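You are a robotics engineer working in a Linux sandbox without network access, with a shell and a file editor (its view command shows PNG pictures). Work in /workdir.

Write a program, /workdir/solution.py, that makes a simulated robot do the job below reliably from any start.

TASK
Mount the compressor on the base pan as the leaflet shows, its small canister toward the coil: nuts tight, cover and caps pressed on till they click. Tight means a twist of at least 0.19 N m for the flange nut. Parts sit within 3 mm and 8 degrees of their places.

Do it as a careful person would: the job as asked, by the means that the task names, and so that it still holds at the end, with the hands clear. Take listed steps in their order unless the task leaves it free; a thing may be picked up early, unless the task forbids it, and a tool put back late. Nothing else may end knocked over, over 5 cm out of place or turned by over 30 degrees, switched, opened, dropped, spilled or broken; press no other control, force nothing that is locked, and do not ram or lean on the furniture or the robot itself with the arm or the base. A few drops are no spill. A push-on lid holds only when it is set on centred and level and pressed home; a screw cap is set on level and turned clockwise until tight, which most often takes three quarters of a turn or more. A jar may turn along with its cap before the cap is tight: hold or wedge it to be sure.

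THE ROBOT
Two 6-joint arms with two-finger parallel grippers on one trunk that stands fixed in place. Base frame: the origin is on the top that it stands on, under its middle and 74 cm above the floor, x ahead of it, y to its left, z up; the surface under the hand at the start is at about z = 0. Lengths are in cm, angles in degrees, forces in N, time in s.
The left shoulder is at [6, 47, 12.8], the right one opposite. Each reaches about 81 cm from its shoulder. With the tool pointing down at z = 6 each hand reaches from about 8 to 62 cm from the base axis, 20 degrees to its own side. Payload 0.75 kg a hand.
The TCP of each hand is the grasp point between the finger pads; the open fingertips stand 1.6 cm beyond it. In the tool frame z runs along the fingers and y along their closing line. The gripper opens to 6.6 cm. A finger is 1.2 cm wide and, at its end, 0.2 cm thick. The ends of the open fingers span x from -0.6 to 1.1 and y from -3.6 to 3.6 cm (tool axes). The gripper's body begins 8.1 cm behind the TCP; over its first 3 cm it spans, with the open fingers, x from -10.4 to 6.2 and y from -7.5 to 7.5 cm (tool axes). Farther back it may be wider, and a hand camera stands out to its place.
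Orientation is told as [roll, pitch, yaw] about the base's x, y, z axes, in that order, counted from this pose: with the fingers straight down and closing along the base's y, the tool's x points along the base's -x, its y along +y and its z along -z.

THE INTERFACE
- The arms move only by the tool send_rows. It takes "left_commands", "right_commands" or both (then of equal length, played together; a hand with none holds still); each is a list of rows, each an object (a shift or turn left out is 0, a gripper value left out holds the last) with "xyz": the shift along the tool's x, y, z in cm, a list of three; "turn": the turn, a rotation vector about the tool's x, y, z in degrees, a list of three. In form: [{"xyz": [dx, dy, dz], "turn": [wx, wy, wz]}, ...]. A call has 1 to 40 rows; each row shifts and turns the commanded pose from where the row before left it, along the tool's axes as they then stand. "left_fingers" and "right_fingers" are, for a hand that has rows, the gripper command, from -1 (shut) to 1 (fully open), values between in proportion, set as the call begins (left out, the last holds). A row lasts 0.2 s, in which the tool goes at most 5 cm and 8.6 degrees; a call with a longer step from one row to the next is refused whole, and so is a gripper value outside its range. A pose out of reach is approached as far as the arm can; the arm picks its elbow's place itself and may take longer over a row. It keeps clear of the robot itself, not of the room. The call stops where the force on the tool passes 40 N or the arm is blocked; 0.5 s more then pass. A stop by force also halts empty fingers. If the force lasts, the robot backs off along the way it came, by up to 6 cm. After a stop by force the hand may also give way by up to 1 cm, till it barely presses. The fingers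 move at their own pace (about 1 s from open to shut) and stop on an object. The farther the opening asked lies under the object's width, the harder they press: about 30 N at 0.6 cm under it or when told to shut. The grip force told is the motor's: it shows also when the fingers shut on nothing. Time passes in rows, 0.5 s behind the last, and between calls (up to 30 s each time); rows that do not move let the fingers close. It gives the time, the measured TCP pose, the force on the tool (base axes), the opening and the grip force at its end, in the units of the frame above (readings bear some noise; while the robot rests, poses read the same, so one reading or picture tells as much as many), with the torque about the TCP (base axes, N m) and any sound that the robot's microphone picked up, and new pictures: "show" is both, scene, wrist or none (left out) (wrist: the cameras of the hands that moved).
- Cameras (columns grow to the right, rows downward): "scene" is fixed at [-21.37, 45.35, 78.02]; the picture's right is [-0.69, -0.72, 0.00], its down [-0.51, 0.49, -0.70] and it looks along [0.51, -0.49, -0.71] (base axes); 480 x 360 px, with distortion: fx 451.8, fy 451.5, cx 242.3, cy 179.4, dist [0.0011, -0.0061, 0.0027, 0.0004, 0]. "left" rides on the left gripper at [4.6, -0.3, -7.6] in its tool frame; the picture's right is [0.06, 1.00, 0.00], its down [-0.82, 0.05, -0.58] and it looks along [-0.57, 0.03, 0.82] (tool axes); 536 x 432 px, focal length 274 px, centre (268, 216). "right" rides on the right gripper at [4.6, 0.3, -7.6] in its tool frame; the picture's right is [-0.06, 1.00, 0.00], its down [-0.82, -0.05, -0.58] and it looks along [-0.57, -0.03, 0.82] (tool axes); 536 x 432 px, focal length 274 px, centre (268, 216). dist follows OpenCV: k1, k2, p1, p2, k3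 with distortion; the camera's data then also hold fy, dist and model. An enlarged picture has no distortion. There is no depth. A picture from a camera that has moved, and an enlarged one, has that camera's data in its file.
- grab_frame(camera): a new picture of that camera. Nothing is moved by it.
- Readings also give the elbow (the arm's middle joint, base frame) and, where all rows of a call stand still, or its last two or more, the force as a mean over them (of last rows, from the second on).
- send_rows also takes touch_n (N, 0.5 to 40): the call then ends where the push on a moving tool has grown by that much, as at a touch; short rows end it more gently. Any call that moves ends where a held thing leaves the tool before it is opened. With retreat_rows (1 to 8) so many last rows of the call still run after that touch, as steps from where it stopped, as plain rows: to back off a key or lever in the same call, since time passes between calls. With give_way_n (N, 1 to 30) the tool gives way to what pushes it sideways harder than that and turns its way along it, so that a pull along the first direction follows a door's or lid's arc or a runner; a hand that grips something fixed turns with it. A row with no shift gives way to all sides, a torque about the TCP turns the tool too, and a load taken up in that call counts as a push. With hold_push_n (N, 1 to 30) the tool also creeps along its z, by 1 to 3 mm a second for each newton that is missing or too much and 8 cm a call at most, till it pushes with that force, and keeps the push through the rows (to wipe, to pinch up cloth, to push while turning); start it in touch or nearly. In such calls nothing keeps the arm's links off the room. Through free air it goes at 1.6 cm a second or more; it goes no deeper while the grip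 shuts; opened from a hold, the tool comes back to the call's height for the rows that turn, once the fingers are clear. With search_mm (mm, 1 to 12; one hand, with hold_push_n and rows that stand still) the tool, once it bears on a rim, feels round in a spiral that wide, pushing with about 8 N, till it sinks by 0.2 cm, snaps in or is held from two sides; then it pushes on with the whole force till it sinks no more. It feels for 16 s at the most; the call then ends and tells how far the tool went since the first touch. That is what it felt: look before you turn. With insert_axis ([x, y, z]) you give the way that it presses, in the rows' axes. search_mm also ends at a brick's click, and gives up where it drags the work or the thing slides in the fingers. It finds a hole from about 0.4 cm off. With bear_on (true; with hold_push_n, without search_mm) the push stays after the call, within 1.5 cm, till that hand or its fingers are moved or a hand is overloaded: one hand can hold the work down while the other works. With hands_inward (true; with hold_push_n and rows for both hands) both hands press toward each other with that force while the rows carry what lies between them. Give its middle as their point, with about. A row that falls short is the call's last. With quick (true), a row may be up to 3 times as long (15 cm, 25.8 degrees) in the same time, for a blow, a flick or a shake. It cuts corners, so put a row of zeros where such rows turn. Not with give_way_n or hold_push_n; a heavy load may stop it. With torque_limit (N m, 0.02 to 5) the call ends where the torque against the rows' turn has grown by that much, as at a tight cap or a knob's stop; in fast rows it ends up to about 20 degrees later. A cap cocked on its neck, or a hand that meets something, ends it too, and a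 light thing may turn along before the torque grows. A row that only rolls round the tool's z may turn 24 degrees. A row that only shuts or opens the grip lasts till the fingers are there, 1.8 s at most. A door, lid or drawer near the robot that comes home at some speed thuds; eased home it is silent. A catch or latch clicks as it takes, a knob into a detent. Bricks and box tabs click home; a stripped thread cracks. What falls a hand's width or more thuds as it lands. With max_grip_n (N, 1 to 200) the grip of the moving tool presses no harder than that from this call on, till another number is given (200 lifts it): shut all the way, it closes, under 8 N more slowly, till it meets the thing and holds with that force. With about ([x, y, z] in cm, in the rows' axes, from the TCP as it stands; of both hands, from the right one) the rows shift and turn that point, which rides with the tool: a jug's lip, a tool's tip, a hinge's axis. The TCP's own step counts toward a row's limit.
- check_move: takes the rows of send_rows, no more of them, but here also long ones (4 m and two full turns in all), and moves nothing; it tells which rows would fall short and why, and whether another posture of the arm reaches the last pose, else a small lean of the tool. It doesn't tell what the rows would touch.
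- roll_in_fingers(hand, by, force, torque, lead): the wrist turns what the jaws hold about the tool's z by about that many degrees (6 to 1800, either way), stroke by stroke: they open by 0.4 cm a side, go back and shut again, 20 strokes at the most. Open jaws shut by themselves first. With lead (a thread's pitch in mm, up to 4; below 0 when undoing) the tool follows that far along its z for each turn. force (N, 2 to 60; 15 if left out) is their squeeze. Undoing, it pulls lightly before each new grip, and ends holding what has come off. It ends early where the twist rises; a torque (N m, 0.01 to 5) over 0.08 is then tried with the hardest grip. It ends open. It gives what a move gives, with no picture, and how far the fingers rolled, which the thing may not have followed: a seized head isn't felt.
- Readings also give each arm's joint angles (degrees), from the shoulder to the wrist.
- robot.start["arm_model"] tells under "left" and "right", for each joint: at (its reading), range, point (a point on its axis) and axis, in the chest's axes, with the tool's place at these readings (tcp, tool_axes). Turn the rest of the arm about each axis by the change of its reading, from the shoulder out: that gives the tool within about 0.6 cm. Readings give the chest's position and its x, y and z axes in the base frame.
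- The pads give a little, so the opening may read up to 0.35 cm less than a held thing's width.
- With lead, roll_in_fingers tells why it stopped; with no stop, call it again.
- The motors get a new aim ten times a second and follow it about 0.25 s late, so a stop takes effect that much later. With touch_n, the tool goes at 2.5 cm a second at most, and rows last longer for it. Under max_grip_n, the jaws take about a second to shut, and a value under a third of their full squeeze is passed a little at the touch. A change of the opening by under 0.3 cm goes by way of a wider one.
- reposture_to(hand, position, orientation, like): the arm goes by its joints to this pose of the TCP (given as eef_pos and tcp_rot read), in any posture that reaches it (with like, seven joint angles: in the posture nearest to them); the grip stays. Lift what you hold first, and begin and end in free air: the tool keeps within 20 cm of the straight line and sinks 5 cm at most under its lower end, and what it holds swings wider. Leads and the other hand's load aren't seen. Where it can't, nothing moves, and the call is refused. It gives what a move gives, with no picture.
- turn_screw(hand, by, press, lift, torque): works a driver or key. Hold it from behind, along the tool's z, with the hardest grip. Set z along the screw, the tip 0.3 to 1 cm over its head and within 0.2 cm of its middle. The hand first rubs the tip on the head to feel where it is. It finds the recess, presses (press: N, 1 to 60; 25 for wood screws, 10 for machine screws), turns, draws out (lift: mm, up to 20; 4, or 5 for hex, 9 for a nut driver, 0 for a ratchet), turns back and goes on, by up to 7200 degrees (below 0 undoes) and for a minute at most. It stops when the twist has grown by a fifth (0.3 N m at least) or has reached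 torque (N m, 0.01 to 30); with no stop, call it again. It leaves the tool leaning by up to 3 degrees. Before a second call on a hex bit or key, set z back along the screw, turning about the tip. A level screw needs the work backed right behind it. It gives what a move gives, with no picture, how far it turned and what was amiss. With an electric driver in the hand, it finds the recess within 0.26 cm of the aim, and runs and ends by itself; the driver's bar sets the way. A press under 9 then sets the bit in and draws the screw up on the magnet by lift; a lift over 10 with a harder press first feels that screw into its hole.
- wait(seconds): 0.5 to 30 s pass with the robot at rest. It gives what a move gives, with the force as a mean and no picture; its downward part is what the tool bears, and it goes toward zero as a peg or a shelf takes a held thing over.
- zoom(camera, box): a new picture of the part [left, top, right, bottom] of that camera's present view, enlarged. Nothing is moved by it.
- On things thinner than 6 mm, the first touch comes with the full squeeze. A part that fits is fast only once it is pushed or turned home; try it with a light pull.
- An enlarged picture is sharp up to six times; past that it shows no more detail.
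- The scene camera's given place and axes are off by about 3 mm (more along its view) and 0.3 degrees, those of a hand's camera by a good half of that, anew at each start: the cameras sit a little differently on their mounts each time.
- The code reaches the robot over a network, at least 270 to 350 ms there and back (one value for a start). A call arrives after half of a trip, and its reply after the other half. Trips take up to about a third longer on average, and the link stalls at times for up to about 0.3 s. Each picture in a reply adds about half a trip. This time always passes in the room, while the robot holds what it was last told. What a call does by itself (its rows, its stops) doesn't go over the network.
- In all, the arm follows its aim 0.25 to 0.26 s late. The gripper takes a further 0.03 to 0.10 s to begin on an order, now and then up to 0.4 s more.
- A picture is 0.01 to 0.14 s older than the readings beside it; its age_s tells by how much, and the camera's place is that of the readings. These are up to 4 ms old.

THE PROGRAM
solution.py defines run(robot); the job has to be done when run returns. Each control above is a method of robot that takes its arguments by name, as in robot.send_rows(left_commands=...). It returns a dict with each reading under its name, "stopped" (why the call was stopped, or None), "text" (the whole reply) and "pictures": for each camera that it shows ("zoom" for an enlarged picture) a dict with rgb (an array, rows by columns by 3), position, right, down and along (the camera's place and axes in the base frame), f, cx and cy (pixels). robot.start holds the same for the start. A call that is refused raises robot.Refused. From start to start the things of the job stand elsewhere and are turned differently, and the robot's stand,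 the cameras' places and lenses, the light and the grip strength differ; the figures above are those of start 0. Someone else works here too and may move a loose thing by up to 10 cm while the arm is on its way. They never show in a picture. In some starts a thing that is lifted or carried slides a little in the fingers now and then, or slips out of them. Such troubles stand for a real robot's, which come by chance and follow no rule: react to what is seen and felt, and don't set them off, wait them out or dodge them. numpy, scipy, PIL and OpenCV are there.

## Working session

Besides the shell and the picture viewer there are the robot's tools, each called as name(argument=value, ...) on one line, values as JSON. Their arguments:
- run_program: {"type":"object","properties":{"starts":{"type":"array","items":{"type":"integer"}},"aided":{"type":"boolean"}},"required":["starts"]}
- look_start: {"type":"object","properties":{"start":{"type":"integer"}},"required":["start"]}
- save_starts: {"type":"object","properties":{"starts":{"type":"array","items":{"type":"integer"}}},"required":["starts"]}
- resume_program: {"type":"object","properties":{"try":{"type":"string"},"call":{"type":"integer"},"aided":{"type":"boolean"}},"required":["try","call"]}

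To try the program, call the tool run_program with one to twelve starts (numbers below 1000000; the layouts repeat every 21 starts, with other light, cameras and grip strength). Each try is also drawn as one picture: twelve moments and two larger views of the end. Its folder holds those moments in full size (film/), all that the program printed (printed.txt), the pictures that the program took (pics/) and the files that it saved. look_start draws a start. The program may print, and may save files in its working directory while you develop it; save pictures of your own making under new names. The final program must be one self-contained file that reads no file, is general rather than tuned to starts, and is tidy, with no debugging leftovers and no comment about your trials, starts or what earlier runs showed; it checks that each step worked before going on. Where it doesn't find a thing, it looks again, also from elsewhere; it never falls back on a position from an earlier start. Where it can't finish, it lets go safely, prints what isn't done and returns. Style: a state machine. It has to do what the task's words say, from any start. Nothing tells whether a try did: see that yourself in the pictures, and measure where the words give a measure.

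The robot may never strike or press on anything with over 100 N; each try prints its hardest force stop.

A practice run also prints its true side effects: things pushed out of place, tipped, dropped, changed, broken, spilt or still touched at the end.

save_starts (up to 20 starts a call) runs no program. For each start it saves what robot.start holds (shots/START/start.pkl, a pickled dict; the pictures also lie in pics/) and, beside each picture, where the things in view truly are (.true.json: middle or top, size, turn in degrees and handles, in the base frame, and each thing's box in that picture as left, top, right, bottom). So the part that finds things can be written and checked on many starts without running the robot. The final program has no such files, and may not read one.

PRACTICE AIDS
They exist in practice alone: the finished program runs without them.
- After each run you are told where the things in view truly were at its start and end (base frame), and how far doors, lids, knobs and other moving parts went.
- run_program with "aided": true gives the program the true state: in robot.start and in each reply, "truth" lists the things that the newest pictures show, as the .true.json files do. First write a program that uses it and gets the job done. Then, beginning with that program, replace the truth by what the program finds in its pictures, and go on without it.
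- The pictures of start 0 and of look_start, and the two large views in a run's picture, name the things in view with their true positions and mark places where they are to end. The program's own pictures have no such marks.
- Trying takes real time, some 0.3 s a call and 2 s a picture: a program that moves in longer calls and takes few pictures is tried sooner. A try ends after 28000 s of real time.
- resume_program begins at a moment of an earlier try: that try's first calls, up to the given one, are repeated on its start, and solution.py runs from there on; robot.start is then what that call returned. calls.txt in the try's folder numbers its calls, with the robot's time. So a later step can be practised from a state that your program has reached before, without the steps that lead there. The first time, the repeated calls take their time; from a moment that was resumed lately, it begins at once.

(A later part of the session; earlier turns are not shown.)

```bash
cd /workdir && cat src/c_models.py src/d_arm.py
```

```text
# ---------------------------------------------------------------- the things of the job

FEET = [apply(turn(z=angle), (5.8, 0, 0)) for angle in (60, 180, 300)]
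STUDS = [foot + (-2, 0, 0) for foot in FEET]
PAN_FLOOR, STUD_TOP, FOOT_THICKNESS, PIPE_TOP = 0.3, 3.2, 0.26, 12.8
SHELL_PIPE, CANISTER_PIPE = 1.93, 4.66
FINGERTIP = 1.65
PINCH = np.array([0.25, 0.0, FINGERTIP - 0.45])


def pan_shape():
    shape = Shape(0.25).loop(rectangle(-10, 10, -12, 12, 0)).loop(rectangle(-10, 10, -12, 12, 1.4))
    shape.loop(rectangle(-9.71, 9.71, -11.71, 11.71, 1.4)).solid(box(-10, 10, -12, 12, 0, PAN_FLOOR))
    for wall in ((-10, -9.71, -12, 12), (9.71, 10, -12, 12), (-10, 10, -12, -11.71), (-10, 10, 11.71, 12)):
        shape.solid(box(*wall, 0, 1.4))
    shape.loop(rectangle(7, 9.5, -9.7, 9.7, 7.55)).line((7, -9.7, 0.57), (7, 9.7, 0.57))
    shape.solid(box(7, 9.5, -9.7, 9.7, 0.57, 7.55)).solid(box(7.9, 8.6, -11.2, 11.2, 1, 7))
    for x, y, _ in STUDS:
        shape.barrel(0.395, PAN_FLOOR, 3.0, x, y)
    return shape


def studs_shape(studs):
    shape = Shape(0.05)
    for x, y, _ in studs:
        shape.ring(0.305, STUD_TOP, x, y).ring(0.395, 3.0, x, y).barrel(0.395, PAN_FLOOR, 3.0, x, y)
    return shape


def crown_shape():
    """The compressor's top: its terminal block and both pipes."""
    shape = Shape(0.1).barrel(2.77, 7.7, 8.87).ring(2.77, 8.87)
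    shape.loop(rectangle(-1.71, 0.5, -2.05, 2.05, 9.77)).solid(box(-1.71, 0.5, -2.05, 2.05, 8.9, 9.77))
    shape.ring(0.97, 10.09, -0.6, 0.9).ring(0.69, 10.0, -0.6, -1.15).solid(cylinder(0.4, 10.3, 10.9, -0.6, -1.15, 6))
    for x, radius in ((SHELL_PIPE, 0.39), (CANISTER_PIPE, 0.485)):
        shape.ring(radius - 0.15, PIPE_TOP, x).barrel(radius, 9.4, PIPE_TOP - 0.15, x)
    return shape


def compressor_shape():
    shape = crown_shape().ring(2.83, FOOT_THICKNESS).barrel(2.71, 0.5, 7.4).barrel(1.36, 4, 8.3, CANISTER_PIPE)
    for x, y, _ in FEET:
        leg = turn(z=bearing((x, y)))
        shape.ring(0.5, FOOT_THICKNESS, x, y).ring(1.28, FOOT_THICKNESS, x, y)
        shape.solid(cylinder(1.28, 0, FOOT_THICKNESS, x, y)).solid(apply(leg, box(0, 4.95, -0.85, 0.85, 0, FOOT_THICKNESS + 0.05)))
        for side in (-0.9, 0.9):
            shape.line(*apply(leg, [(2.9, side, FOOT_THICKNESS), (4.7, side, FOOT_THICKNESS)]))
    return shape


def rack_shape():
    shape = Shape(0.2).loop(rectangle(-1.8, 1.8, -7.5, 7.5, 0.8)).solid(box(-1.8, 1.8, -7.5, 7.5, 0, 0.8))
    for y in (-5, 0, 5):
        shape.ring(0.35, 1.45, 0, y).solid(cylinder(0.35, 0.8, 1.45, 0, y))
    for y in (-7.5, 7.5) * 3:  # the short ends weigh as much as the long sides
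        shape.line((-1.8, y, 0.8), (1.8, y, 0.8))
    return shape


def drum_shape(radius, top_radius, foot, shoulder, height):
    shape = Shape(0.05).ring(radius, foot, side=1).barrel(radius, foot, shoulder)
    return shape.ring(radius, shoulder, side=-1).ring(top_radius, height, side=1)


def nut_shape():
    edge, top = circle(0.762, 0.92, count=6), circle(0.693, 1.0, count=6)
    shape = Shape(0.05).ring(0.892, 0.11).ring(0.851, 0.15).loop(edge).loop(top).ring(0.47, 1.0)
    return shape.solid(np.r_[edge * (1, 1, 0), edge, top]).solid(cylinder(0.872, 0, 0.13))


def cover_shape():
    bottom, top = rectangle(-1.48, 1.48, -2.42, 2.42, 0), rectangle(-1.48, 1.48, -2.42, 2.42, 2.34)
    shape = Shape(0.1).loop(bottom).loop(top).solid(np.r_[bottom, top])
    for start, end in zip(bottom, top):
        shape.line(start, end)
    return shape


def fingers_shape(width):
    shape = Shape(0.05)
    for side in (-1, 1):
        def place(x, y, z):
            return x, side * (width / 2 + 0.02 + y), z

        shape.line(place(-0.226, 0, FINGERTIP), place(0.729, 0, FINGERTIP))
        shape.line(place(-0.226, 0, FINGERTIP), place(-1.274, 0.269, -1.5))
        shape.line(place(0.729, 0.33, FINGERTIP), place(1.285, 1.4, -1))
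    return shape


def finger_corners(width):
    """The corners of the convex pieces of both fingers, in the tool's frame."""
    tip, knuckle = rectangle(-0.25, 0.76, 0, 0.36, FINGERTIP), rectangle(-1.85, 1.8, 0.3, 2.3, -3)
    root, slide = rectangle(-2.9, 2.7, 0.55, 2.7, -4.7), rectangle(-2.9, 2.7, 0.55, 2.7, -7)
    return [piece * (1, side, 1) + (0, side * width / 2, 0)
            for piece in (np.r_[tip, knuckle], np.r_[knuckle, root, slide]) for side in (-1, 1)]


@dataclass(eq=False)
class Kind:
    """A kind of part. Its frame has its origin under its middle."""
    name: str
    shape: Shape
    colour: str
    width: float
    height: float
    hold: float
    period: float = 0.0
    load: float = 0.0


GROMMET = Kind("grommet", drum_shape(1.187, 1.12, 0.1, 1.52, 1.6).ring(0.51, 1.6), "dark", 2.37, 1.6, 0.5)
NUT = Kind("flange nut", nut_shape(), "brass", 1.4, 1.0, 0.42, 60)
PROTECTOR = Kind("overload protector", drum_shape(0.734, 0.66, 0.02, 1.27, 1.4), "pale", 1.47, 1.4, 0.58)
BLUE_CAP = Kind("blue cap", drum_shape(0.81, 0.71, 0, 1.39, 1.49), "blue", 1.62, 1.5, 0.5)
RED_CAP = Kind("red cap", drum_shape(0.71, 0.61, 0, 1.39, 1.49), "red", 1.42, 1.5, 0.5)
COVER = Kind("terminal cover", cover_shape(), "pale", 4.85, 2.4, 1.0, 180)
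COMPRESSOR = Kind("compressor", compressor_shape(), "dark", 5.45, PIPE_TOP, 6.3, 360, 4.0)
PAN = Kind("base pan", pan_shape(), "pale", 24, 7.8, 0, 360)
RACK = Kind("nut rack", rack_shape(), "pale", 15, 1.45, 0, 180)


@dataclass(eq=False)
class Seat:
    """Where a part belongs, in its host's frame. It first meets the host at the mouth's height above that."""
    kind: Kind
    host: Kind
    pose: np.ndarray
    mouth: float = 0.0
    landmark: Shape = None
    threaded: bool = False
    clicks: bool = False


SEATS = [*(Seat(GROMMET, PAN, frame(stud + 0.45 * UP), 2.75, studs_shape([stud])) for stud in STUDS),
         Seat(COMPRESSOR, PAN, shift(-2, 0, 2.05), 1.15, studs_shape(STUDS)),
         *(Seat(NUT, PAN, frame(stud + 2.31 * UP), 0.89, studs_shape([stud]), threaded=True) for stud in STUDS),
         Seat(PROTECTOR, COMPRESSOR, shift(-0.6, 0.9, 9.77), 0.32, crown_shape()),
         Seat(COVER, COMPRESSOR, shift(-0.6, 0, 8.87), 0.9, crown_shape(), clicks=True),
         Seat(BLUE_CAP, COMPRESSOR, shift(CANISTER_PIPE, 0, 11.5), 1.3, crown_shape(), clicks=True),
         Seat(RED_CAP, COMPRESSOR, shift(SHELL_PIPE, 0, 11.5), 1.3, crown_shape(), clicks=True)]


# ---------------------------------------------------------------- the arms

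SHOULDERS = {"left": np.array([6.0, 47.0, 12.76]), "right": np.array([6.0, -47.0, 12.76])}
LINKS = ((0, 0, 0), (0, 0, 0), (6, 0, 30), (0, 0, 30), (0, 0, 0), (0, 0, 0))
JOINT_AXES = (2, 1, 1, 2, 1, 2)
HAND_LENGTH = 19.94
STIFFNESS = np.radians([43, 265, 227, 78, 37, 10.4])  # N m for each degree that a joint's command leads
JOINT_RANGE = np.array([[-170, -100, 26, -120, 12, -171], [170, 68, 172, 120, 124, 171]])
# What may be amiss with an arm: its joints' zeros, its stand, its hand, its sag and its sag under a load.
ERROR_SPREAD = np.r_[1.2, 0.6, 0.6, 3.5, 2.5, 3.5, 0.7, 0.7, 0.4, 0.15, 0.15, 0.01,
                     0.06, 0.06, 0.1, 0.2, 0.2, 0.01, 0.2, 0.2, 0.3, 0.08, 0.08, 0.13]


def joint_frames(joints):
    """The frames of the six joints and of the tool, counted from the shoulder."""
    frames = [np.eye(4)]
    for link, axis, angle in zip(LINKS, JOINT_AXES, joints):
        frames.append(frames[-1] @ frame(link, rotation(np.eye(3)[axis] * angle)))
    return frames[1:] + [frames[-1] @ shift(z=HAND_LENGTH)]


def joints_at(tool):
    """The joint angles for a tool pose counted from the shoulder; beyond reach the arm points to it."""
    wrist = tool[:3, 3] - HAND_LENGTH * tool[:3, 2]
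    upper, lower, crank = np.linalg.norm(LINKS[2]), LINKS[3][2], np.arctan2(LINKS[2][0], LINKS[2][2])
    bend = np.arccos(np.clip((wrist @ wrist - upper ** 2 - lower ** 2) / (2 * upper * lower), -1, 0.985))
    stoop = np.arctan2(np.hypot(*wrist[:2]), wrist[2]) - np.arctan2(lower * np.sin(bend), upper + lower * np.cos(bend))
    hand = (rotation((0, 0, bearing(wrist))) @ rotation((0, np.degrees(stoop + bend), 0))).T @ tool[:3, :3]
    return np.degrees([np.arctan2(wrist[1], wrist[0]), stoop - crank, bend + crank, np.arctan2(hand[1, 2], hand[0, 2]),
                       np.arccos(np.clip(hand[2, 2], -1, 1)), np.arctan2(hand[2, 1], -hand[2, 0])])


def sag_at(joints, load):
    """How far each joint hangs beyond its command under the arm's weight and a load."""
    frames = joint_frames(joints)
    levers = np.diff([frames[index][:3, 3] @ frames[0][:3, 0] for index in (1, 2, 3, 6)]) / 30
    sag = np.zeros(6)
    sag[[1, 2, 4]] = np.array([[0.85, 0.71, 0.33], [0, 0.47, 0.07], [0, 0, 0.57]]) @ levers
    sag[[1, 2, 4]] += 0.3 * load * np.cumsum(levers[::-1])[::-1] / STIFFNESS[[1, 2, 4]]
    return sag


def play_at(joints, load):
    """How far each joint's command must lead before friction lets the joint move."""
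    return np.array([0.29, 0.055 + 0.57 * sag_at(joints, load)[1], 0.57, 0.12, 0.14, 0.3])


def rows_through(poses):
    """Rows that lead from the first pose through the others, in the figures that the robot keeps."""
    rows, reached = [], poses[0]
    for pose in poses[1:]:
        step = step_of(inverse(reached) @ pose)
        rows.append({"xyz": step[:3].round(2).tolist(), "turn": step[3:].round(1).tolist()})
        reached = reached @ small_pose(rows[-1]["xyz"] + rows[-1]["turn"])
    return rows


def poses_along(start, end, pace):
    """The tool's poses after each row of an even move of the joints."""
    for count in itertools.count(1):
        poses = [joint_frames(joints)[-1] for joints in np.linspace(start, end, count + 1)]
        steps = np.array([step_of(inverse(before) @ after) for before, after in zip(poses, poses[1:])])
        if (np.linalg.norm(steps.reshape(-1, 2, 3), axis=2) < (pace, 8.2)).all():
            return poses[1:]


class Arm:
    """One arm: its readings, its errors as far as they are known, and the slack that friction leaves."""

    def __init__(self, robot, hand):
        self.robot, self.hand, self.shoulder = robot, hand, SHOULDERS[hand]
        self.errors = np.zeros(len(ERROR_SPREAD))
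        self.lead = self.slack = self.bias = np.zeros(6)
        self.load, self.held, self.clicked = 0.0, None, False
        self.read(robot.start)
        self.read_mount()

    def read(self, reply):
        roll, pitch, yaw = reply[f"{self.hand}_tcp_rot"]
        place = np.array(reply[f"{self.hand}_eef_pos"]) - self.shoulder
        self.joints = joints_at(nudge(upright(place, yaw) @ turn(y=pitch) @ turn(x=roll) @ turn(y=180), self.bias))
        self.width, self.reply = reply[f"{self.hand}_gripper_width"], reply
        self.clicked |= "click" in reply["text"]

    def read_mount(self):
        """Takes the camera's place on the hand, as the robot tells it, from the last reply."""
        picture = self.reply["pictures"][self.hand]
        self.lens = picture["f"], np.array([picture["cx"], picture["cy"]]), np.array(picture["rgb"].shape[1::-1])
        self.told_mount = inverse(frame(self.shoulder) @ joint_frames(self.joints)[-1]) @ camera_of(picture)
        self.mount = self.told_mount

    def held_solids(self):
        return self.held.kind.shape.solids if self.held else []

    def picture(self, window=None):
        """A picture taken at rest. From here on the readings are made to agree with the place that it gives."""
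        self.read(self.robot.wait(seconds=0.5))
        if window is None:
            picture = self.robot.grab_frame(camera=self.hand)["pictures"][self.hand]
        else:
            picture = self.robot.zoom(camera=self.hand, box=window)["pictures"]["zoom"]
        tool = frame(-self.shoulder) @ camera_of(picture) @ inverse(self.told_mount)
        self.bias, self.joints = self.bias + gap(joint_frames(self.joints)[-1], tool), joints_at(tool)
        return picture

    @staticmethod
    def bending(joints, load):
        """How far each joint gives way for a unit of each of the six errors of sag."""
        levers = np.sin(np.radians(np.cumsum(joints[[1, 2, 4]]) + (11, 0, 0)))
        own, borne = np.cumsum((levers * (1, 0.5, 0.15))[::-1])[::-1], np.cumsum(levers[::-1])[::-1] * load
        bending = np.zeros((6, 6))
        bending[[1, 2, 4]] = np.c_[np.diag(own), np.diag(borne)]
        return bending

    def true_frames(self, joints, load):
        stand = frame(self.shoulder) @ small_pose(self.errors[6:12])
        frames = joint_frames(joints + self.errors[:6] + self.bending(joints, load) @ self.errors[18:])
        return [stand @ pose for pose in frames[:-1] + [frames[-1] @ small_pose(self.errors[12:18])]]

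    def slopes(self, joints, load, point):
        """How each error nudges a frame at a point that rides with the hand."""
        frames = self.true_frames(joints, load)

        def about(pose):
            axes = pose[:3, :3]
            return np.block([[axes, np.radians(np.cross(axes.T, point - pose[:3, 3]).T)], [np.zeros((3, 3)), axes]])

        by_joint = np.array([about(pose)[:, 3 + axis] for pose, axis in zip(frames, JOINT_AXES)]).T
        return np.c_[by_joint, about(frame(self.shoulder)), about(frames[-1]), by_joint @ self.bending(joints, load)]

    @property
    def tool(self):
        return self.true_frames(self.joints, self.load)[-1]

    def joints_for(self, tool):
        """The readings at which the tool truly has a pose."""
        stand = frame(self.shoulder) @ small_pose(self.errors[6:12])
        joints = joints_at(inverse(stand) @ tool @ inverse(small_pose(self.errors[12:18]))) - self.errors[:6]
        return joints - self.bending(joints, self.load) @ self.errors[18:]

    def line(self, start, end):
        """The joint angles along a straight line."""
        step = step_of(inverse(start) @ end)
        count = 1 + int(max(np.linalg.norm(step[:3]) / 1.5, np.linalg.norm(step[3:]) / 7))
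        return [self.joints_for(start @ small_pose(step * share)) for share in np.linspace(0, 1, count + 1)[1:]]

    @property
    def play(self):
        return play_at(self.joints, self.load)

    @property
    def command(self):
        """The joint angles that the motors are taken to aim at."""
        return self.joints - sag_at(self.joints, self.load) + self.slack

    def send(self, poses, slack=None, width=None, **options):
        """Leads the command through poses; tells whether all rows ran. The slack is that foreseen for their end."""
        if width is not None:
            options[f"{self.hand}_fingers"] = float(np.clip(width / 3.3 - 1, -1, 1))
        rows = rows_through([joint_frames(self.command)[-1]] + poses)
        for first in range(0, len(rows), 40):
            self.read(self.robot.send_rows(**{f"{self.hand}_commands": rows[first:first + 40]}, **options))
            if self.reply["stopped"] or "out of reach" in self.reply["text"]:
                self.lead = self.slack = np.zeros(6)
                return False
        ahead = joints_at(poses[-1]) + sag_at(self.joints, self.load) - self.joints
        self.lead, self.slack = self.lead - self.slack + ahead, np.clip(ahead, -self.play, self.play)
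        if slack is not None:
            self.slack = np.where(np.abs(slack) > 0.9 * self.play, slack, self.slack)
        return True

    def follow(self, path, pace=3.0, **options):
        """Goes through joint angles at up to so many cm a row."""
        poses, command, slack, play = [], self.command, self.slack, play_at(path[-1], self.load)
        for before, after in zip([self.joints] + path, path):
            slack = np.clip(slack + 10 * (after - before), -play, play)
            start, command = command, after - sag_at(after, self.load) + slack
            poses += poses_along(start, command, pace)
        return self.send(poses, slack, **options)

    def glide(self, way, **options):
        """Shifts the tool without turning it, with the further shift that takes up the joints' play."""
        start, command = joint_frames(self.joints)[-1][:3, 3], joint_frames(self.command)[-1]
        poses, joints, play = [], self.joints, self.play
        for goal in np.linspace(start, start + way, 2 + int(np.linalg.norm(way) / 0.35))[1:]:
            for _ in range(20):
                aim = joints_at(command) + sag_at(joints, self.load)
                reached = np.clip(joints, aim - play, aim + play)
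                command = frame(0.6 * (goal - joint_frames(reached)[-1][:3, 3])) @ command
            poses, joints = poses + [command], reached
        return self.send(poses, aim - joints, **options)

    def lower(self, point, place, step=0.25, leeway=0.0):
        """Steers a point of the tool's frame down to a place; gives how far above it the point is held up."""
        self.lead, way, lag = self.slack, place - apply(self.tool, point), 0.0
        while way[2] < -0.05 and lag < 0.2 + step / 2:
            aside = np.hypot(*way[:2]) + 1e-9
            gain = 0 if lag > 0.12 else np.interp(aside - leeway, (0, 0.1, 0.4), (0, 0.045, 0.3)) / aside
            down, height = np.clip(-way[2], min(step, 0.15), step), -way[2]
            moved = self.glide(way * (gain, gain, 0) - down * UP)
            way = place - apply(self.tool, point)
            lag = max(0, lag + 0.7 * down - height - way[2]) if moved else np.inf
        return -way[2]

    def bring(self, point, place):
        return self.glide(place - apply(self.tool, point))

    def rise(self, height):
        tool, lifts = self.tool, np.arange(0.25, height + 0.1, 0.25)
        return self.follow([np.clip(self.joints_for(shift(z=lift) @ tool), *JOINT_RANGE) for lift in lifts])

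    def open(self, width, **options):
        self.send([joint_frames(self.command)[-1]] * 2, width=width, **options)

    def let_go(self, width):
        self.open(width)
        if self.held:
            self.held.grip, self.held, self.load = None, None, 0.0

    def set_lead(self, lead, rows=3):
        commands = self.command + np.linspace(0, lead - self.lead, rows + 1)[1:]
        done = self.send([joint_frames(command)[-1] for command in commands])
        self.slack = np.clip(self.lead, -self.play, self.play)
        return done

    def push(self, point, force):
        """Strains the joints just so that a point of the tool's frame pushes with a force."""
        torques = np.degrees(force @ self.slopes(self.joints, self.load, apply(self.tool, point))[:3, :6]) / 100
        return self.set_lead(torques / STIFFNESS + np.tanh(torques / 0.5) * self.play)

    def relax(self):
        return self.set_lead(np.zeros(6))
```

```bash
cd /workdir && cat src/f_scene.py src/e_estimate.py
```

```text
# ---------------------------------------------------------------- what is where

STANDING = (1.0, 1.0, 0.02, 0.2, 0.2)
IN_FINGERS = (0.25, 0.05, 0.25, 1.5, 3.0, 2.0)
SHAKEN, SEATED = (0.25, 0.25, 0.1, 0.2, 0.2, 1.0), (0.3, 0.3, 0.2, 1.0, 1.0, 1.5)
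GOOD_FIT = 0.5


@dataclass(eq=False)
class Part:
    """A thing on the table. While a hand holds it, its grip is its pose in that tool's frame."""
    kind: Kind
    mark: Mark
    grip: np.ndarray = None
    seat: Seat = None

    @property
    def pose(self):
        return self.mark.seen

    @property
    def middle(self):
        return apply(self.pose, (0, 0, self.kind.height / 2))

    def solids(self):
        pose = self.pose
        return [solid.at(pose) for solid in self.kind.shape.solids]


def on_mat(places):
    return (np.abs(places[..., 0] - 27) < 38) & (np.abs(places[..., 1]) < 64)


TABLE = np.stack(np.meshgrid(np.arange(-10, 65), np.arange(-63, 64), 0.0, indexing="ij"), axis=-1)[:, :, 0]
SPOTS = TABLE.reshape(-1, 3)


def robot_solids():
    """The camera's pole and the feet of both arms."""
    pieces = [cylinder(5.6, 0, 5), cylinder(4.4, 5, 10), cylinder(1.9, 10, 90)]
    for x, y, _ in SHOULDERS.values():
        pieces += [cylinder(10.5, 0, 1.2, x, y), cylinder(7, 0, 17, x, y), box(x - 21, x, y - 7, y + 7, 0, 9)]
    return [Solid(piece) for piece in pieces]


def colours_of(view):
    """A mask for each colour, with the white balance taken from the green mat."""
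    rows, columns = np.mgrid[0:view.rgb.shape[0]:4, 0:view.rgb.shape[1]:4]
    some = view.smooth[::4, ::4]
    mat = on_mat(view.on_level(np.stack([columns, rows], axis=-1), 0)) & (view.clear[::4, ::4] > 0)
    mat &= (some[..., 1] > 1.12 * some[..., 0]) & (some[..., 1] > 0.9 * some[..., 2]) & (some[..., 1] > 60)
    balance = np.median(some[mat], axis=0) if mat.sum() > 100 else (118, 160, 139)
    red, green, blue = np.moveaxis(view.smooth / balance * (0.74, 1, 0.87), -1, 0)
    grey = (red > 0.84 * green) & (red < 1.2 * green) & (blue > 0.74 * green)
    return {"mat": (red < 0.84 * green) & (blue > 0.72 * green) & (blue < 1.05 * green) & (green > 0.38),
            "dark": (grey & (green < 0.64)) | (np.maximum(red, blue) < 0.27),
            "pale": grey & (green > 0.8),
            "red": (red > 1.4 * green) & (blue > 0.72 * green),
            "brass": (red > green) & (blue < 0.68 * green),
            "blue": (blue > 1.2 * green) & (blue > 1.5 * red) & (blue > 0.3)}


def patches(view, colours, kind):
    """The places of the patches that have a kind's colour and size, each with a merit."""
    labels, _ = ndimage.label(ndimage.binary_closing(colours[kind.colour]) & (view.clear > 0))
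    found = []
    for number, window in enumerate(ndimage.find_objects(labels), 1):
        window = tuple(slice(max(0, side.start - 7), side.stop + 7) for side in window)
        patch = labels[window] == number
        place = view.on_level(np.argwhere(patch).mean(axis=0)[::-1] + (window[1].start, window[0].start), 0.7 * kind.height)
        ray = apply(inverse(view.camera), place)
        size = patch.sum() * ray[2] ** 3 / np.linalg.norm(ray) / view.f ** 2 / (kind.width * kind.height)
        if patch.sum() < 8 or not 0.4 < size < 2.6 or not on_mat(place):
            continue
        distance = ndimage.distance_transform_edt(~patch)
        ground = colours["mat"] if kind.colour == "pale" else colours["mat"] | colours["pale"]
        alone = (ground[window] & (view.clear[window] > 0))[(distance > 4) & (distance < 7)].mean()
        if alone > (0.6 if kind.colour in ("pale", "dark") else 0.3):
            found.append((alone ** 3 * min(size, 1) * min(1, 40 / np.linalg.norm(ray)) ** 2, place * (1, 1, 0)))
    return found


def share_of(views, colour, points):
    """For each row of points, the share of its clear sights in which it has a colour."""
    hits = sights = 0
    for view, colours in views:
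        placed = apply(inverse(view.camera), points)
        pixels = view.project(placed)
        clear = (view.at(view.clear, pixels) > 0) & (placed[..., 2] > 3)
        hits, sights = hits + (clear & view.at(colours[colour], pixels)).mean(axis=-1), sights + clear.mean(axis=-1)
    return hits / (sights + 0.3)


def find_column(views, colour, heights, radius):
    """Where something of a colour stands that fills a column, if anywhere."""
    shares = share_of(views, colour, SPOTS[:, None] + np.concatenate([circle(radius, z, count=5) for z in heights]))
    near = np.linalg.norm(SPOTS - SPOTS[shares.argmax()], axis=1) < 4
    return SPOTS[near & (shares > 0.9 * shares.max())].mean(axis=0) if shares.max() > 0.4 else None


def find_oblong(views, depth, width, yaws):
    """The pose of a pale oblong that has the mat before it and at its ends, if there is one."""
    paleness = share_of(views, "pale", TABLE[:, :, None]) - share_of(views, "mat", TABLE[:, :, None])
    offsets = np.moveaxis(np.mgrid[-27:28, -27:28, 0:1], 0, -1)[:, :, 0]
    found = [(0.35, None)]
    for yaw in yaws:
        x, y, _ = np.moveaxis(apply(turn(z=-yaw), offsets), -1, 0)
        level, abreast = np.abs(x) < depth / 2, np.abs(y) < width / 2
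        zones = level & abreast, level & (np.abs(np.abs(y) - width / 2 - 2) < 2), abreast & (np.abs(x + depth / 2 + 1.5) < 1.5)
        kernel = sum(weight * zone / zone.sum() for weight, zone in zip((0.5, -0.25, -0.25), zones))
        scores = cv2.filter2D(paleness, -1, kernel, borderType=cv2.BORDER_CONSTANT)
        found.append((scores.max(), upright(SPOTS[scores.argmax()], yaw)))
    return max(found, key=lambda match: match[0])[1]


def mask(views, solids, margin):
    for (view, _), solid in itertools.product(views, solids):
        view.hide(apply(inverse(view.camera), swollen(solid.corners, margin)))


class Scene:
    """What is known of the things on the table, and the looking that keeps it true."""

    def __init__(self, arms):
        self.calibration = Calibration(arms)
        self.fixtures, self.parts, self.mirages = robot_solids(), [], []
        self.bare = np.zeros((0, 3))

    def the(self, kind):
        return next((part for part in self.parts if part.kind is kind), None)

    def loose(self, kind):
        return [part for part in self.parts if part.kind is kind and part.seat is None]

    def open_seats(self):
        return [seat for seat in SEATS if all(part.seat is not seat for part in self.parts)]

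    def forget(self, part):
        self.parts.remove(part)
        if part.mark.latest is None:
            self.mirages.append((part.kind, part.middle))

    def where(self, seat):
        return self.the(seat.host).pose @ seat.pose if seat.host else seat.pose

    def solids(self, *without):
        standing = [part for part in self.parts if part.grip is None and part not in without]
        return self.fixtures + [solid for part in standing for solid in part.solids()]

    def floor_at(self, place):
        """The height of the mat, the pan's floor or the rack at a place."""
        floors = [part.solids()[0] for part in self.parts if part.kind in (PAN, RACK)]
        under = [floor for floor in floors if floor.distance(np.r_[place[:2], floor.middle[2]]) < 0]
        return max([0.0] + [floor.corners[:, 2].max() for floor in under])

    def enter(self, kind, pose):
        pose = shift(z=self.floor_at(pose[:3, 3])) @ pose
        self.parts.append(Part(kind, Mark(pose, STANDING + (8 if kind.period else 0.01,))))
        return self.parts[-1]

    def view(self, arm, about=None, margin=0.0):
        """A new picture; it is enlarged around points in the camera's frame, if there are any."""
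        (focal, centre, size), window = arm.lens, None
        if about is not None:
            pixels = centre + focal * about[:, :2] / np.maximum(about[:, 2:], 1)
            rim = margin * focal / np.maximum(about[:, 2:], 5)
            low, high = (pixels - rim).min(axis=0).clip(0, size), (pixels + rim).max(axis=0).clip(0, size)
            span = np.ceil(np.clip(((high - low) / size).max(), 1 / 6, 1) * size)
            corner = np.clip((low + high - span) // 2, 0, size - span)
            window = [int(value) for value in (*corner, *corner + span)]
        view = View(arm.picture(window), arm)
        for corners in finger_corners(arm.width):
            view.hide(apply(inverse(arm.mount), swollen(corners, 0.05)))
        return view

    def find_fingers(self, arm):
        """Finds the camera's true place on the hand from where the fingertips show."""
        covariance = np.diag([0.15, 0.15, 0.3, 0.2, 0.2, 0.2]) ** 2
        fit = View(arm.reply["pictures"][arm.hand], arm).fit(fingers_shape(arm.width), [inverse(arm.told_mount)], covariance)
        if fit.quality > 0.7:
            arm.mount = inverse(fit.pose)
        return fit.quality > 0.7

    def find_near(self, arm, kind, pose, spread):
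        """Measures a part's pose in a tool's frame, where it is known to some spread; gives None if it is not there."""
        guess, axes = inverse(arm.mount) @ pose, twice(arm.mount).T
        view = self.view(arm, apply(guess, kind.shape.points), 0.7)
        fit = view.fit(kind.shape, [guess], axes @ spread @ spread.T @ axes.T)
        return arm.mount @ fit.pose if fit.quality > GOOD_FIT and fit.shown > 0.25 else None

    def find_held(self, arm):
        """Measures how the fingers hold a part, if they do."""
        part = arm.held
        for slide in (1, 3) if arm.width > 0.6 * part.kind.width else ():
            grip = self.find_near(arm, part.kind, part.grip, slide * np.diag(IN_FINGERS))
            if grip is not None:
                part.grip = grip
                return True
        return False

    def find_on_stud(self, arm, nut):
        """Measures a nut that stands between the open fingers."""
        into_tool = inverse(arm.tool)
        pose = self.find_near(arm, NUT, into_tool @ nut.pose, twice(into_tool) * (0.3, 0.3, 0.15, 0.2, 0.2, 25))
        if pose is not None:
            nut.mark = Mark(upright(apply(arm.tool, pose[:3, 3]), yaw_of(arm.tool @ pose)), SEATED)
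        return pose is not None

    def mount(self, part=None, seat=None):
        """Notes a part on its seat. All that is mounted rides on the pan, which may have been pushed a little."""
        if part:
            part.seat = seat
        self.the(PAN).mark = Mark(self.the(PAN).pose, SHAKEN)
        for seat, part in itertools.product(SEATS, self.parts):
            if part.seat is seat:
                part.mark = Mark(self.where(seat), SEATED)

    def follow_pan(self, arm):
        self.mount()
        self.look(arm, self.the(PAN))
        self.mount()

    def find(self, view, part, shape=None, least=GOOD_FIT):
        """Fits a part to a picture near where it should be, and learns from that."""
        mark, into_camera = part.mark, inverse(view.camera)
        guess, covariance = self.calibration.predict(view, mark)
        unturned = mark.latest is None and part.kind.period and mark.spread[5] >= 8
        guesses = [guess @ turn(z=yaw) for yaw in np.arange(0, part.kind.period, 15)] if unturned else [guess]
        view.blockers = [solid.at(into_camera) for solid in self.solids(part)]
        view.blockers += [solid.at(inverse(view.arm.mount) @ view.arm.held.grip) for solid in view.arm.held_solids()]
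        fit = view.fit(shape or part.kind.shape, guesses, covariance, 4 if mark.latest else 8)
        if fit.quality < GOOD_FIT + 0.1:
            freer = view.fit(shape or part.kind.shape, [fit.guess], covariance + np.diag(np.repeat([0.4, 2.5], 3) ** 2))
            fit = freer if freer.quality > fit.quality + 0.1 else fit
        if fit.quality < least or fit.shown < 0.25:
            return False
        if unturned:
            mark.pose = mark.expected = view.camera @ fit.guess
        self.calibration.add(mark, fit)
        return True

    def look(self, arm, part, shape=None, least=GOOD_FIT):
        points = apply(inverse(arm.tool @ arm.mount) @ part.pose, (shape or part.kind.shape).points)
        return self.find(self.view(arm, points, 0.8 if part.mark.latest else 2.5), part, shape, least)

    def find_pan(self, view):
        """Finds the pan by its blue coil."""
        labels, count = ndimage.label(ndimage.binary_closing(colours_of(view)["blue"] & (view.clear > 0), iterations=2))
        if count:
            coil = view.on_level(np.argwhere(labels == np.bincount(labels.ravel())[1:].argmax() + 1)[:, ::-1], 4.5)
            for yaw in sorted(range(-180, 180, 10), key=abs):
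                pan = Part(PAN, Mark(upright(coil.mean(axis=0) * (1, 1, 0), yaw) @ shift(-8, 0, 0.28), (2.5, 2.5, 0.01, 0.05, 0.05, 2)))
                if self.find(view, pan):
                    self.parts.append(pan)
                    break

    def confirm(self, views, kind, pose):
        """Enters a large thing, if it fits the pictures that show it best."""
        part = self.enter(kind, pose)
        points = apply(pose, kind.shape.solids[0].corners)
        for view, _ in sorted(views, key=lambda pair: -share_of([pair], kind.colour, (points + points.mean(axis=0)) / 2))[:3]:
            self.find(view, part, least=0.45)
        mask(views, part.solids(), 0.7) if kind is COMPRESSOR else None

    def find_fixtures(self, views):
        """Notes the leaflet, the nut driver and the rack, to keep clear of them, and where the mat is bare."""
        found = []
        leaflet = find_oblong(views, 3, 42, range(-44, 45, 2))
        if leaflet is not None:
            found.append(Solid(np.r_[rectangle(-2, 18, -22, 22, 0), rectangle(15.5, 18, -22, 22, 27)]).at(leaflet))
        driver = find_column(views, "brass", (12, 13.5, 15, 16.5), 0.7)
        if driver is not None:
            found += [Solid(cylinder(3.4, 0, 1, *driver[:2])), Solid(cylinder(2.0, 0, 18.3, *driver[:2]))]
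        self.fixtures += found
        self.bare = SPOTS[share_of(views, "mat", SPOTS[:, None]) > 0.5]
        mask(views, found, 0.3)
        rack = find_oblong(views, 3.6, 15, range(-90, 90, 10))
        if rack is not None:
            self.confirm(views, RACK, rack)

    def is_taken(self, kind, place):
        """Whether a patch at a place is accounted for."""
        if any(kind is other and apart(place, mirage) < 2 for other, mirage in self.mirages):
            return True
        alike = ("dark", "pale") if kind.colour in ("dark", "pale") else (kind.colour,)
        return any(apart(place, part.middle) < (7.5 if part.kind is COMPRESSOR else part.kind.width / 2 + 1.2)
                   for part in self.parts if part.kind.colour in alike and part.kind.hold)

    def find_parts(self, views):
        """Enters the job's parts, as far as they are missing and the pictures show them."""
        if not self.the(COMPRESSOR):
            place = find_column(views, "dark", (1.5, 3, 4.5, 6), 1.9)
            if place is not None:
                self.confirm(views, COMPRESSOR, frame(place))
        for kind in (COVER, GROMMET, NUT, PROTECTOR, BLUE_CAP, RED_CAP):
            found = [patch for view, colours in views for patch in patches(view, colours, kind)]
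            while sum(part.kind is kind for part in self.parts) < sum(seat.kind is kind for seat in SEATS):
                found = [patch for patch in found if not self.is_taken(kind, patch[1])]
                if not found:
                    break
                groups = [[patch for patch in found if apart(patch[1], place) < 1.8] for _, place in found]
                merits, places = zip(*max(groups, key=lambda group: sum(merit for merit, _ in group)))
                self.enter(kind, frame(np.average(places, axis=0, weights=merits)))

    def sort_out(self, views):
        """Pairs each picture with its colours and masks the large things that are known in it."""
        views = [(view, colours_of(view)) for view in views]
        mask(views, self.solids(*[part for part in self.parts if part.kind.height < 3]), 0.3)
        return views


# ---------------------------------------------------------------- calibration

@dataclass(eq=False)
class Mark:
    """A thing for as long as it stays in one place. Its spread tells how far it may be from where it was expected."""
    pose: np.ndarray
    spread: tuple
    latest: Fit = None

    def __post_init__(self):
        self.expected = self.pose

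    @property
    def seen(self):
        """The pose as the latest picture gives it, which is the most exact one near that picture's posture."""
        return self.pose if self.latest is None else self.latest.stance.camera @ self.latest.pose


class Calibration:
    """Finds the arms' errors and the marks' poses together, from all the fits so far."""

    def __init__(self, arms):
        self.arms, self.sightings, self.slots, self.size = arms, [], {}, 0
        for arm in arms:
            self.enter(arm, len(ERROR_SPREAD))
        self.solve()

    def enter(self, unknown, count):
        self.slots[unknown] = np.arange(self.size, self.size + count)
        self.size += count

    @staticmethod
    def wobble(pose):
        """The covariance of what the arms' errors leave unexplained of a pose in a camera's frame."""
        return np.diag(np.repeat([0.035 + 0.0015 * np.linalg.norm(pose[:3, 3]), 0.15], 3) ** 2)

    @staticmethod
    def slopes(stance, mark):
        return twice(stance.camera).T @ np.c_[-stance.arm.slopes(stance.joints, stance.load, mark.pose[:3, 3]), np.eye(6)]

    def predict(self, view, mark):
        """A mark's pose in a view's camera, and its covariance."""
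        if mark in self.slots:
            index = np.r_[self.slots[view.arm], self.slots[mark]]
            known = self.covariance[np.ix_(index, index)]
        else:
            index = self.slots[view.arm]
            known = block_diag(self.covariance[np.ix_(index, index)], np.diag(np.square(mark.spread)))
        pose, slopes = inverse(view.camera) @ mark.pose, self.slopes(view, mark)
        return pose, slopes @ known @ slopes.T + self.wobble(pose)

    def add(self, mark, fit):
        if mark not in self.slots:
            self.enter(mark, 6)
        covariance = np.linalg.inv(fit.normal + np.diag(np.repeat([0.1, 1e-3], 3)))
        weight = np.linalg.inv(covariance + self.wobble(fit.pose))
        self.sightings.append((mark, fit, covariance @ fit.right, weight))
        mark.latest = fit
        self.solve()

    def solve(self):
        marks = [unknown for unknown in self.slots if unknown not in self.arms]
        for doubt in (0, 0.1, 0.1):
            firmness = np.concatenate([ERROR_SPREAD] * len(self.arms) + [mark.spread for mark in marks]) ** -2.0
            strain = [-arm.errors for arm in self.arms] + [gap(mark.pose, mark.expected) for mark in marks]
            normal, right = np.diag(firmness), firmness * np.concatenate(strain)
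            for mark, fit, offset, weight in self.sightings:
                miss = gap(inverse(fit.stance.camera) @ mark.pose, fit.pose) + offset
                slopes, index = self.slopes(fit.stance, mark), np.r_[self.slots[fit.stance.arm], self.slots[mark]]
                weight = weight / (1 + doubt * miss @ weight @ miss)
                normal[np.ix_(index, index)] += slopes.T @ weight @ slopes
                right[index] += slopes.T @ weight @ miss
            self.covariance = np.linalg.inv(normal)
            step = self.covariance @ right
            for arm in self.arms:
                arm.errors = arm.errors + step[self.slots[arm]]
            for mark in marks:
                mark.pose = nudge(mark.pose, step[self.slots[mark]])
```

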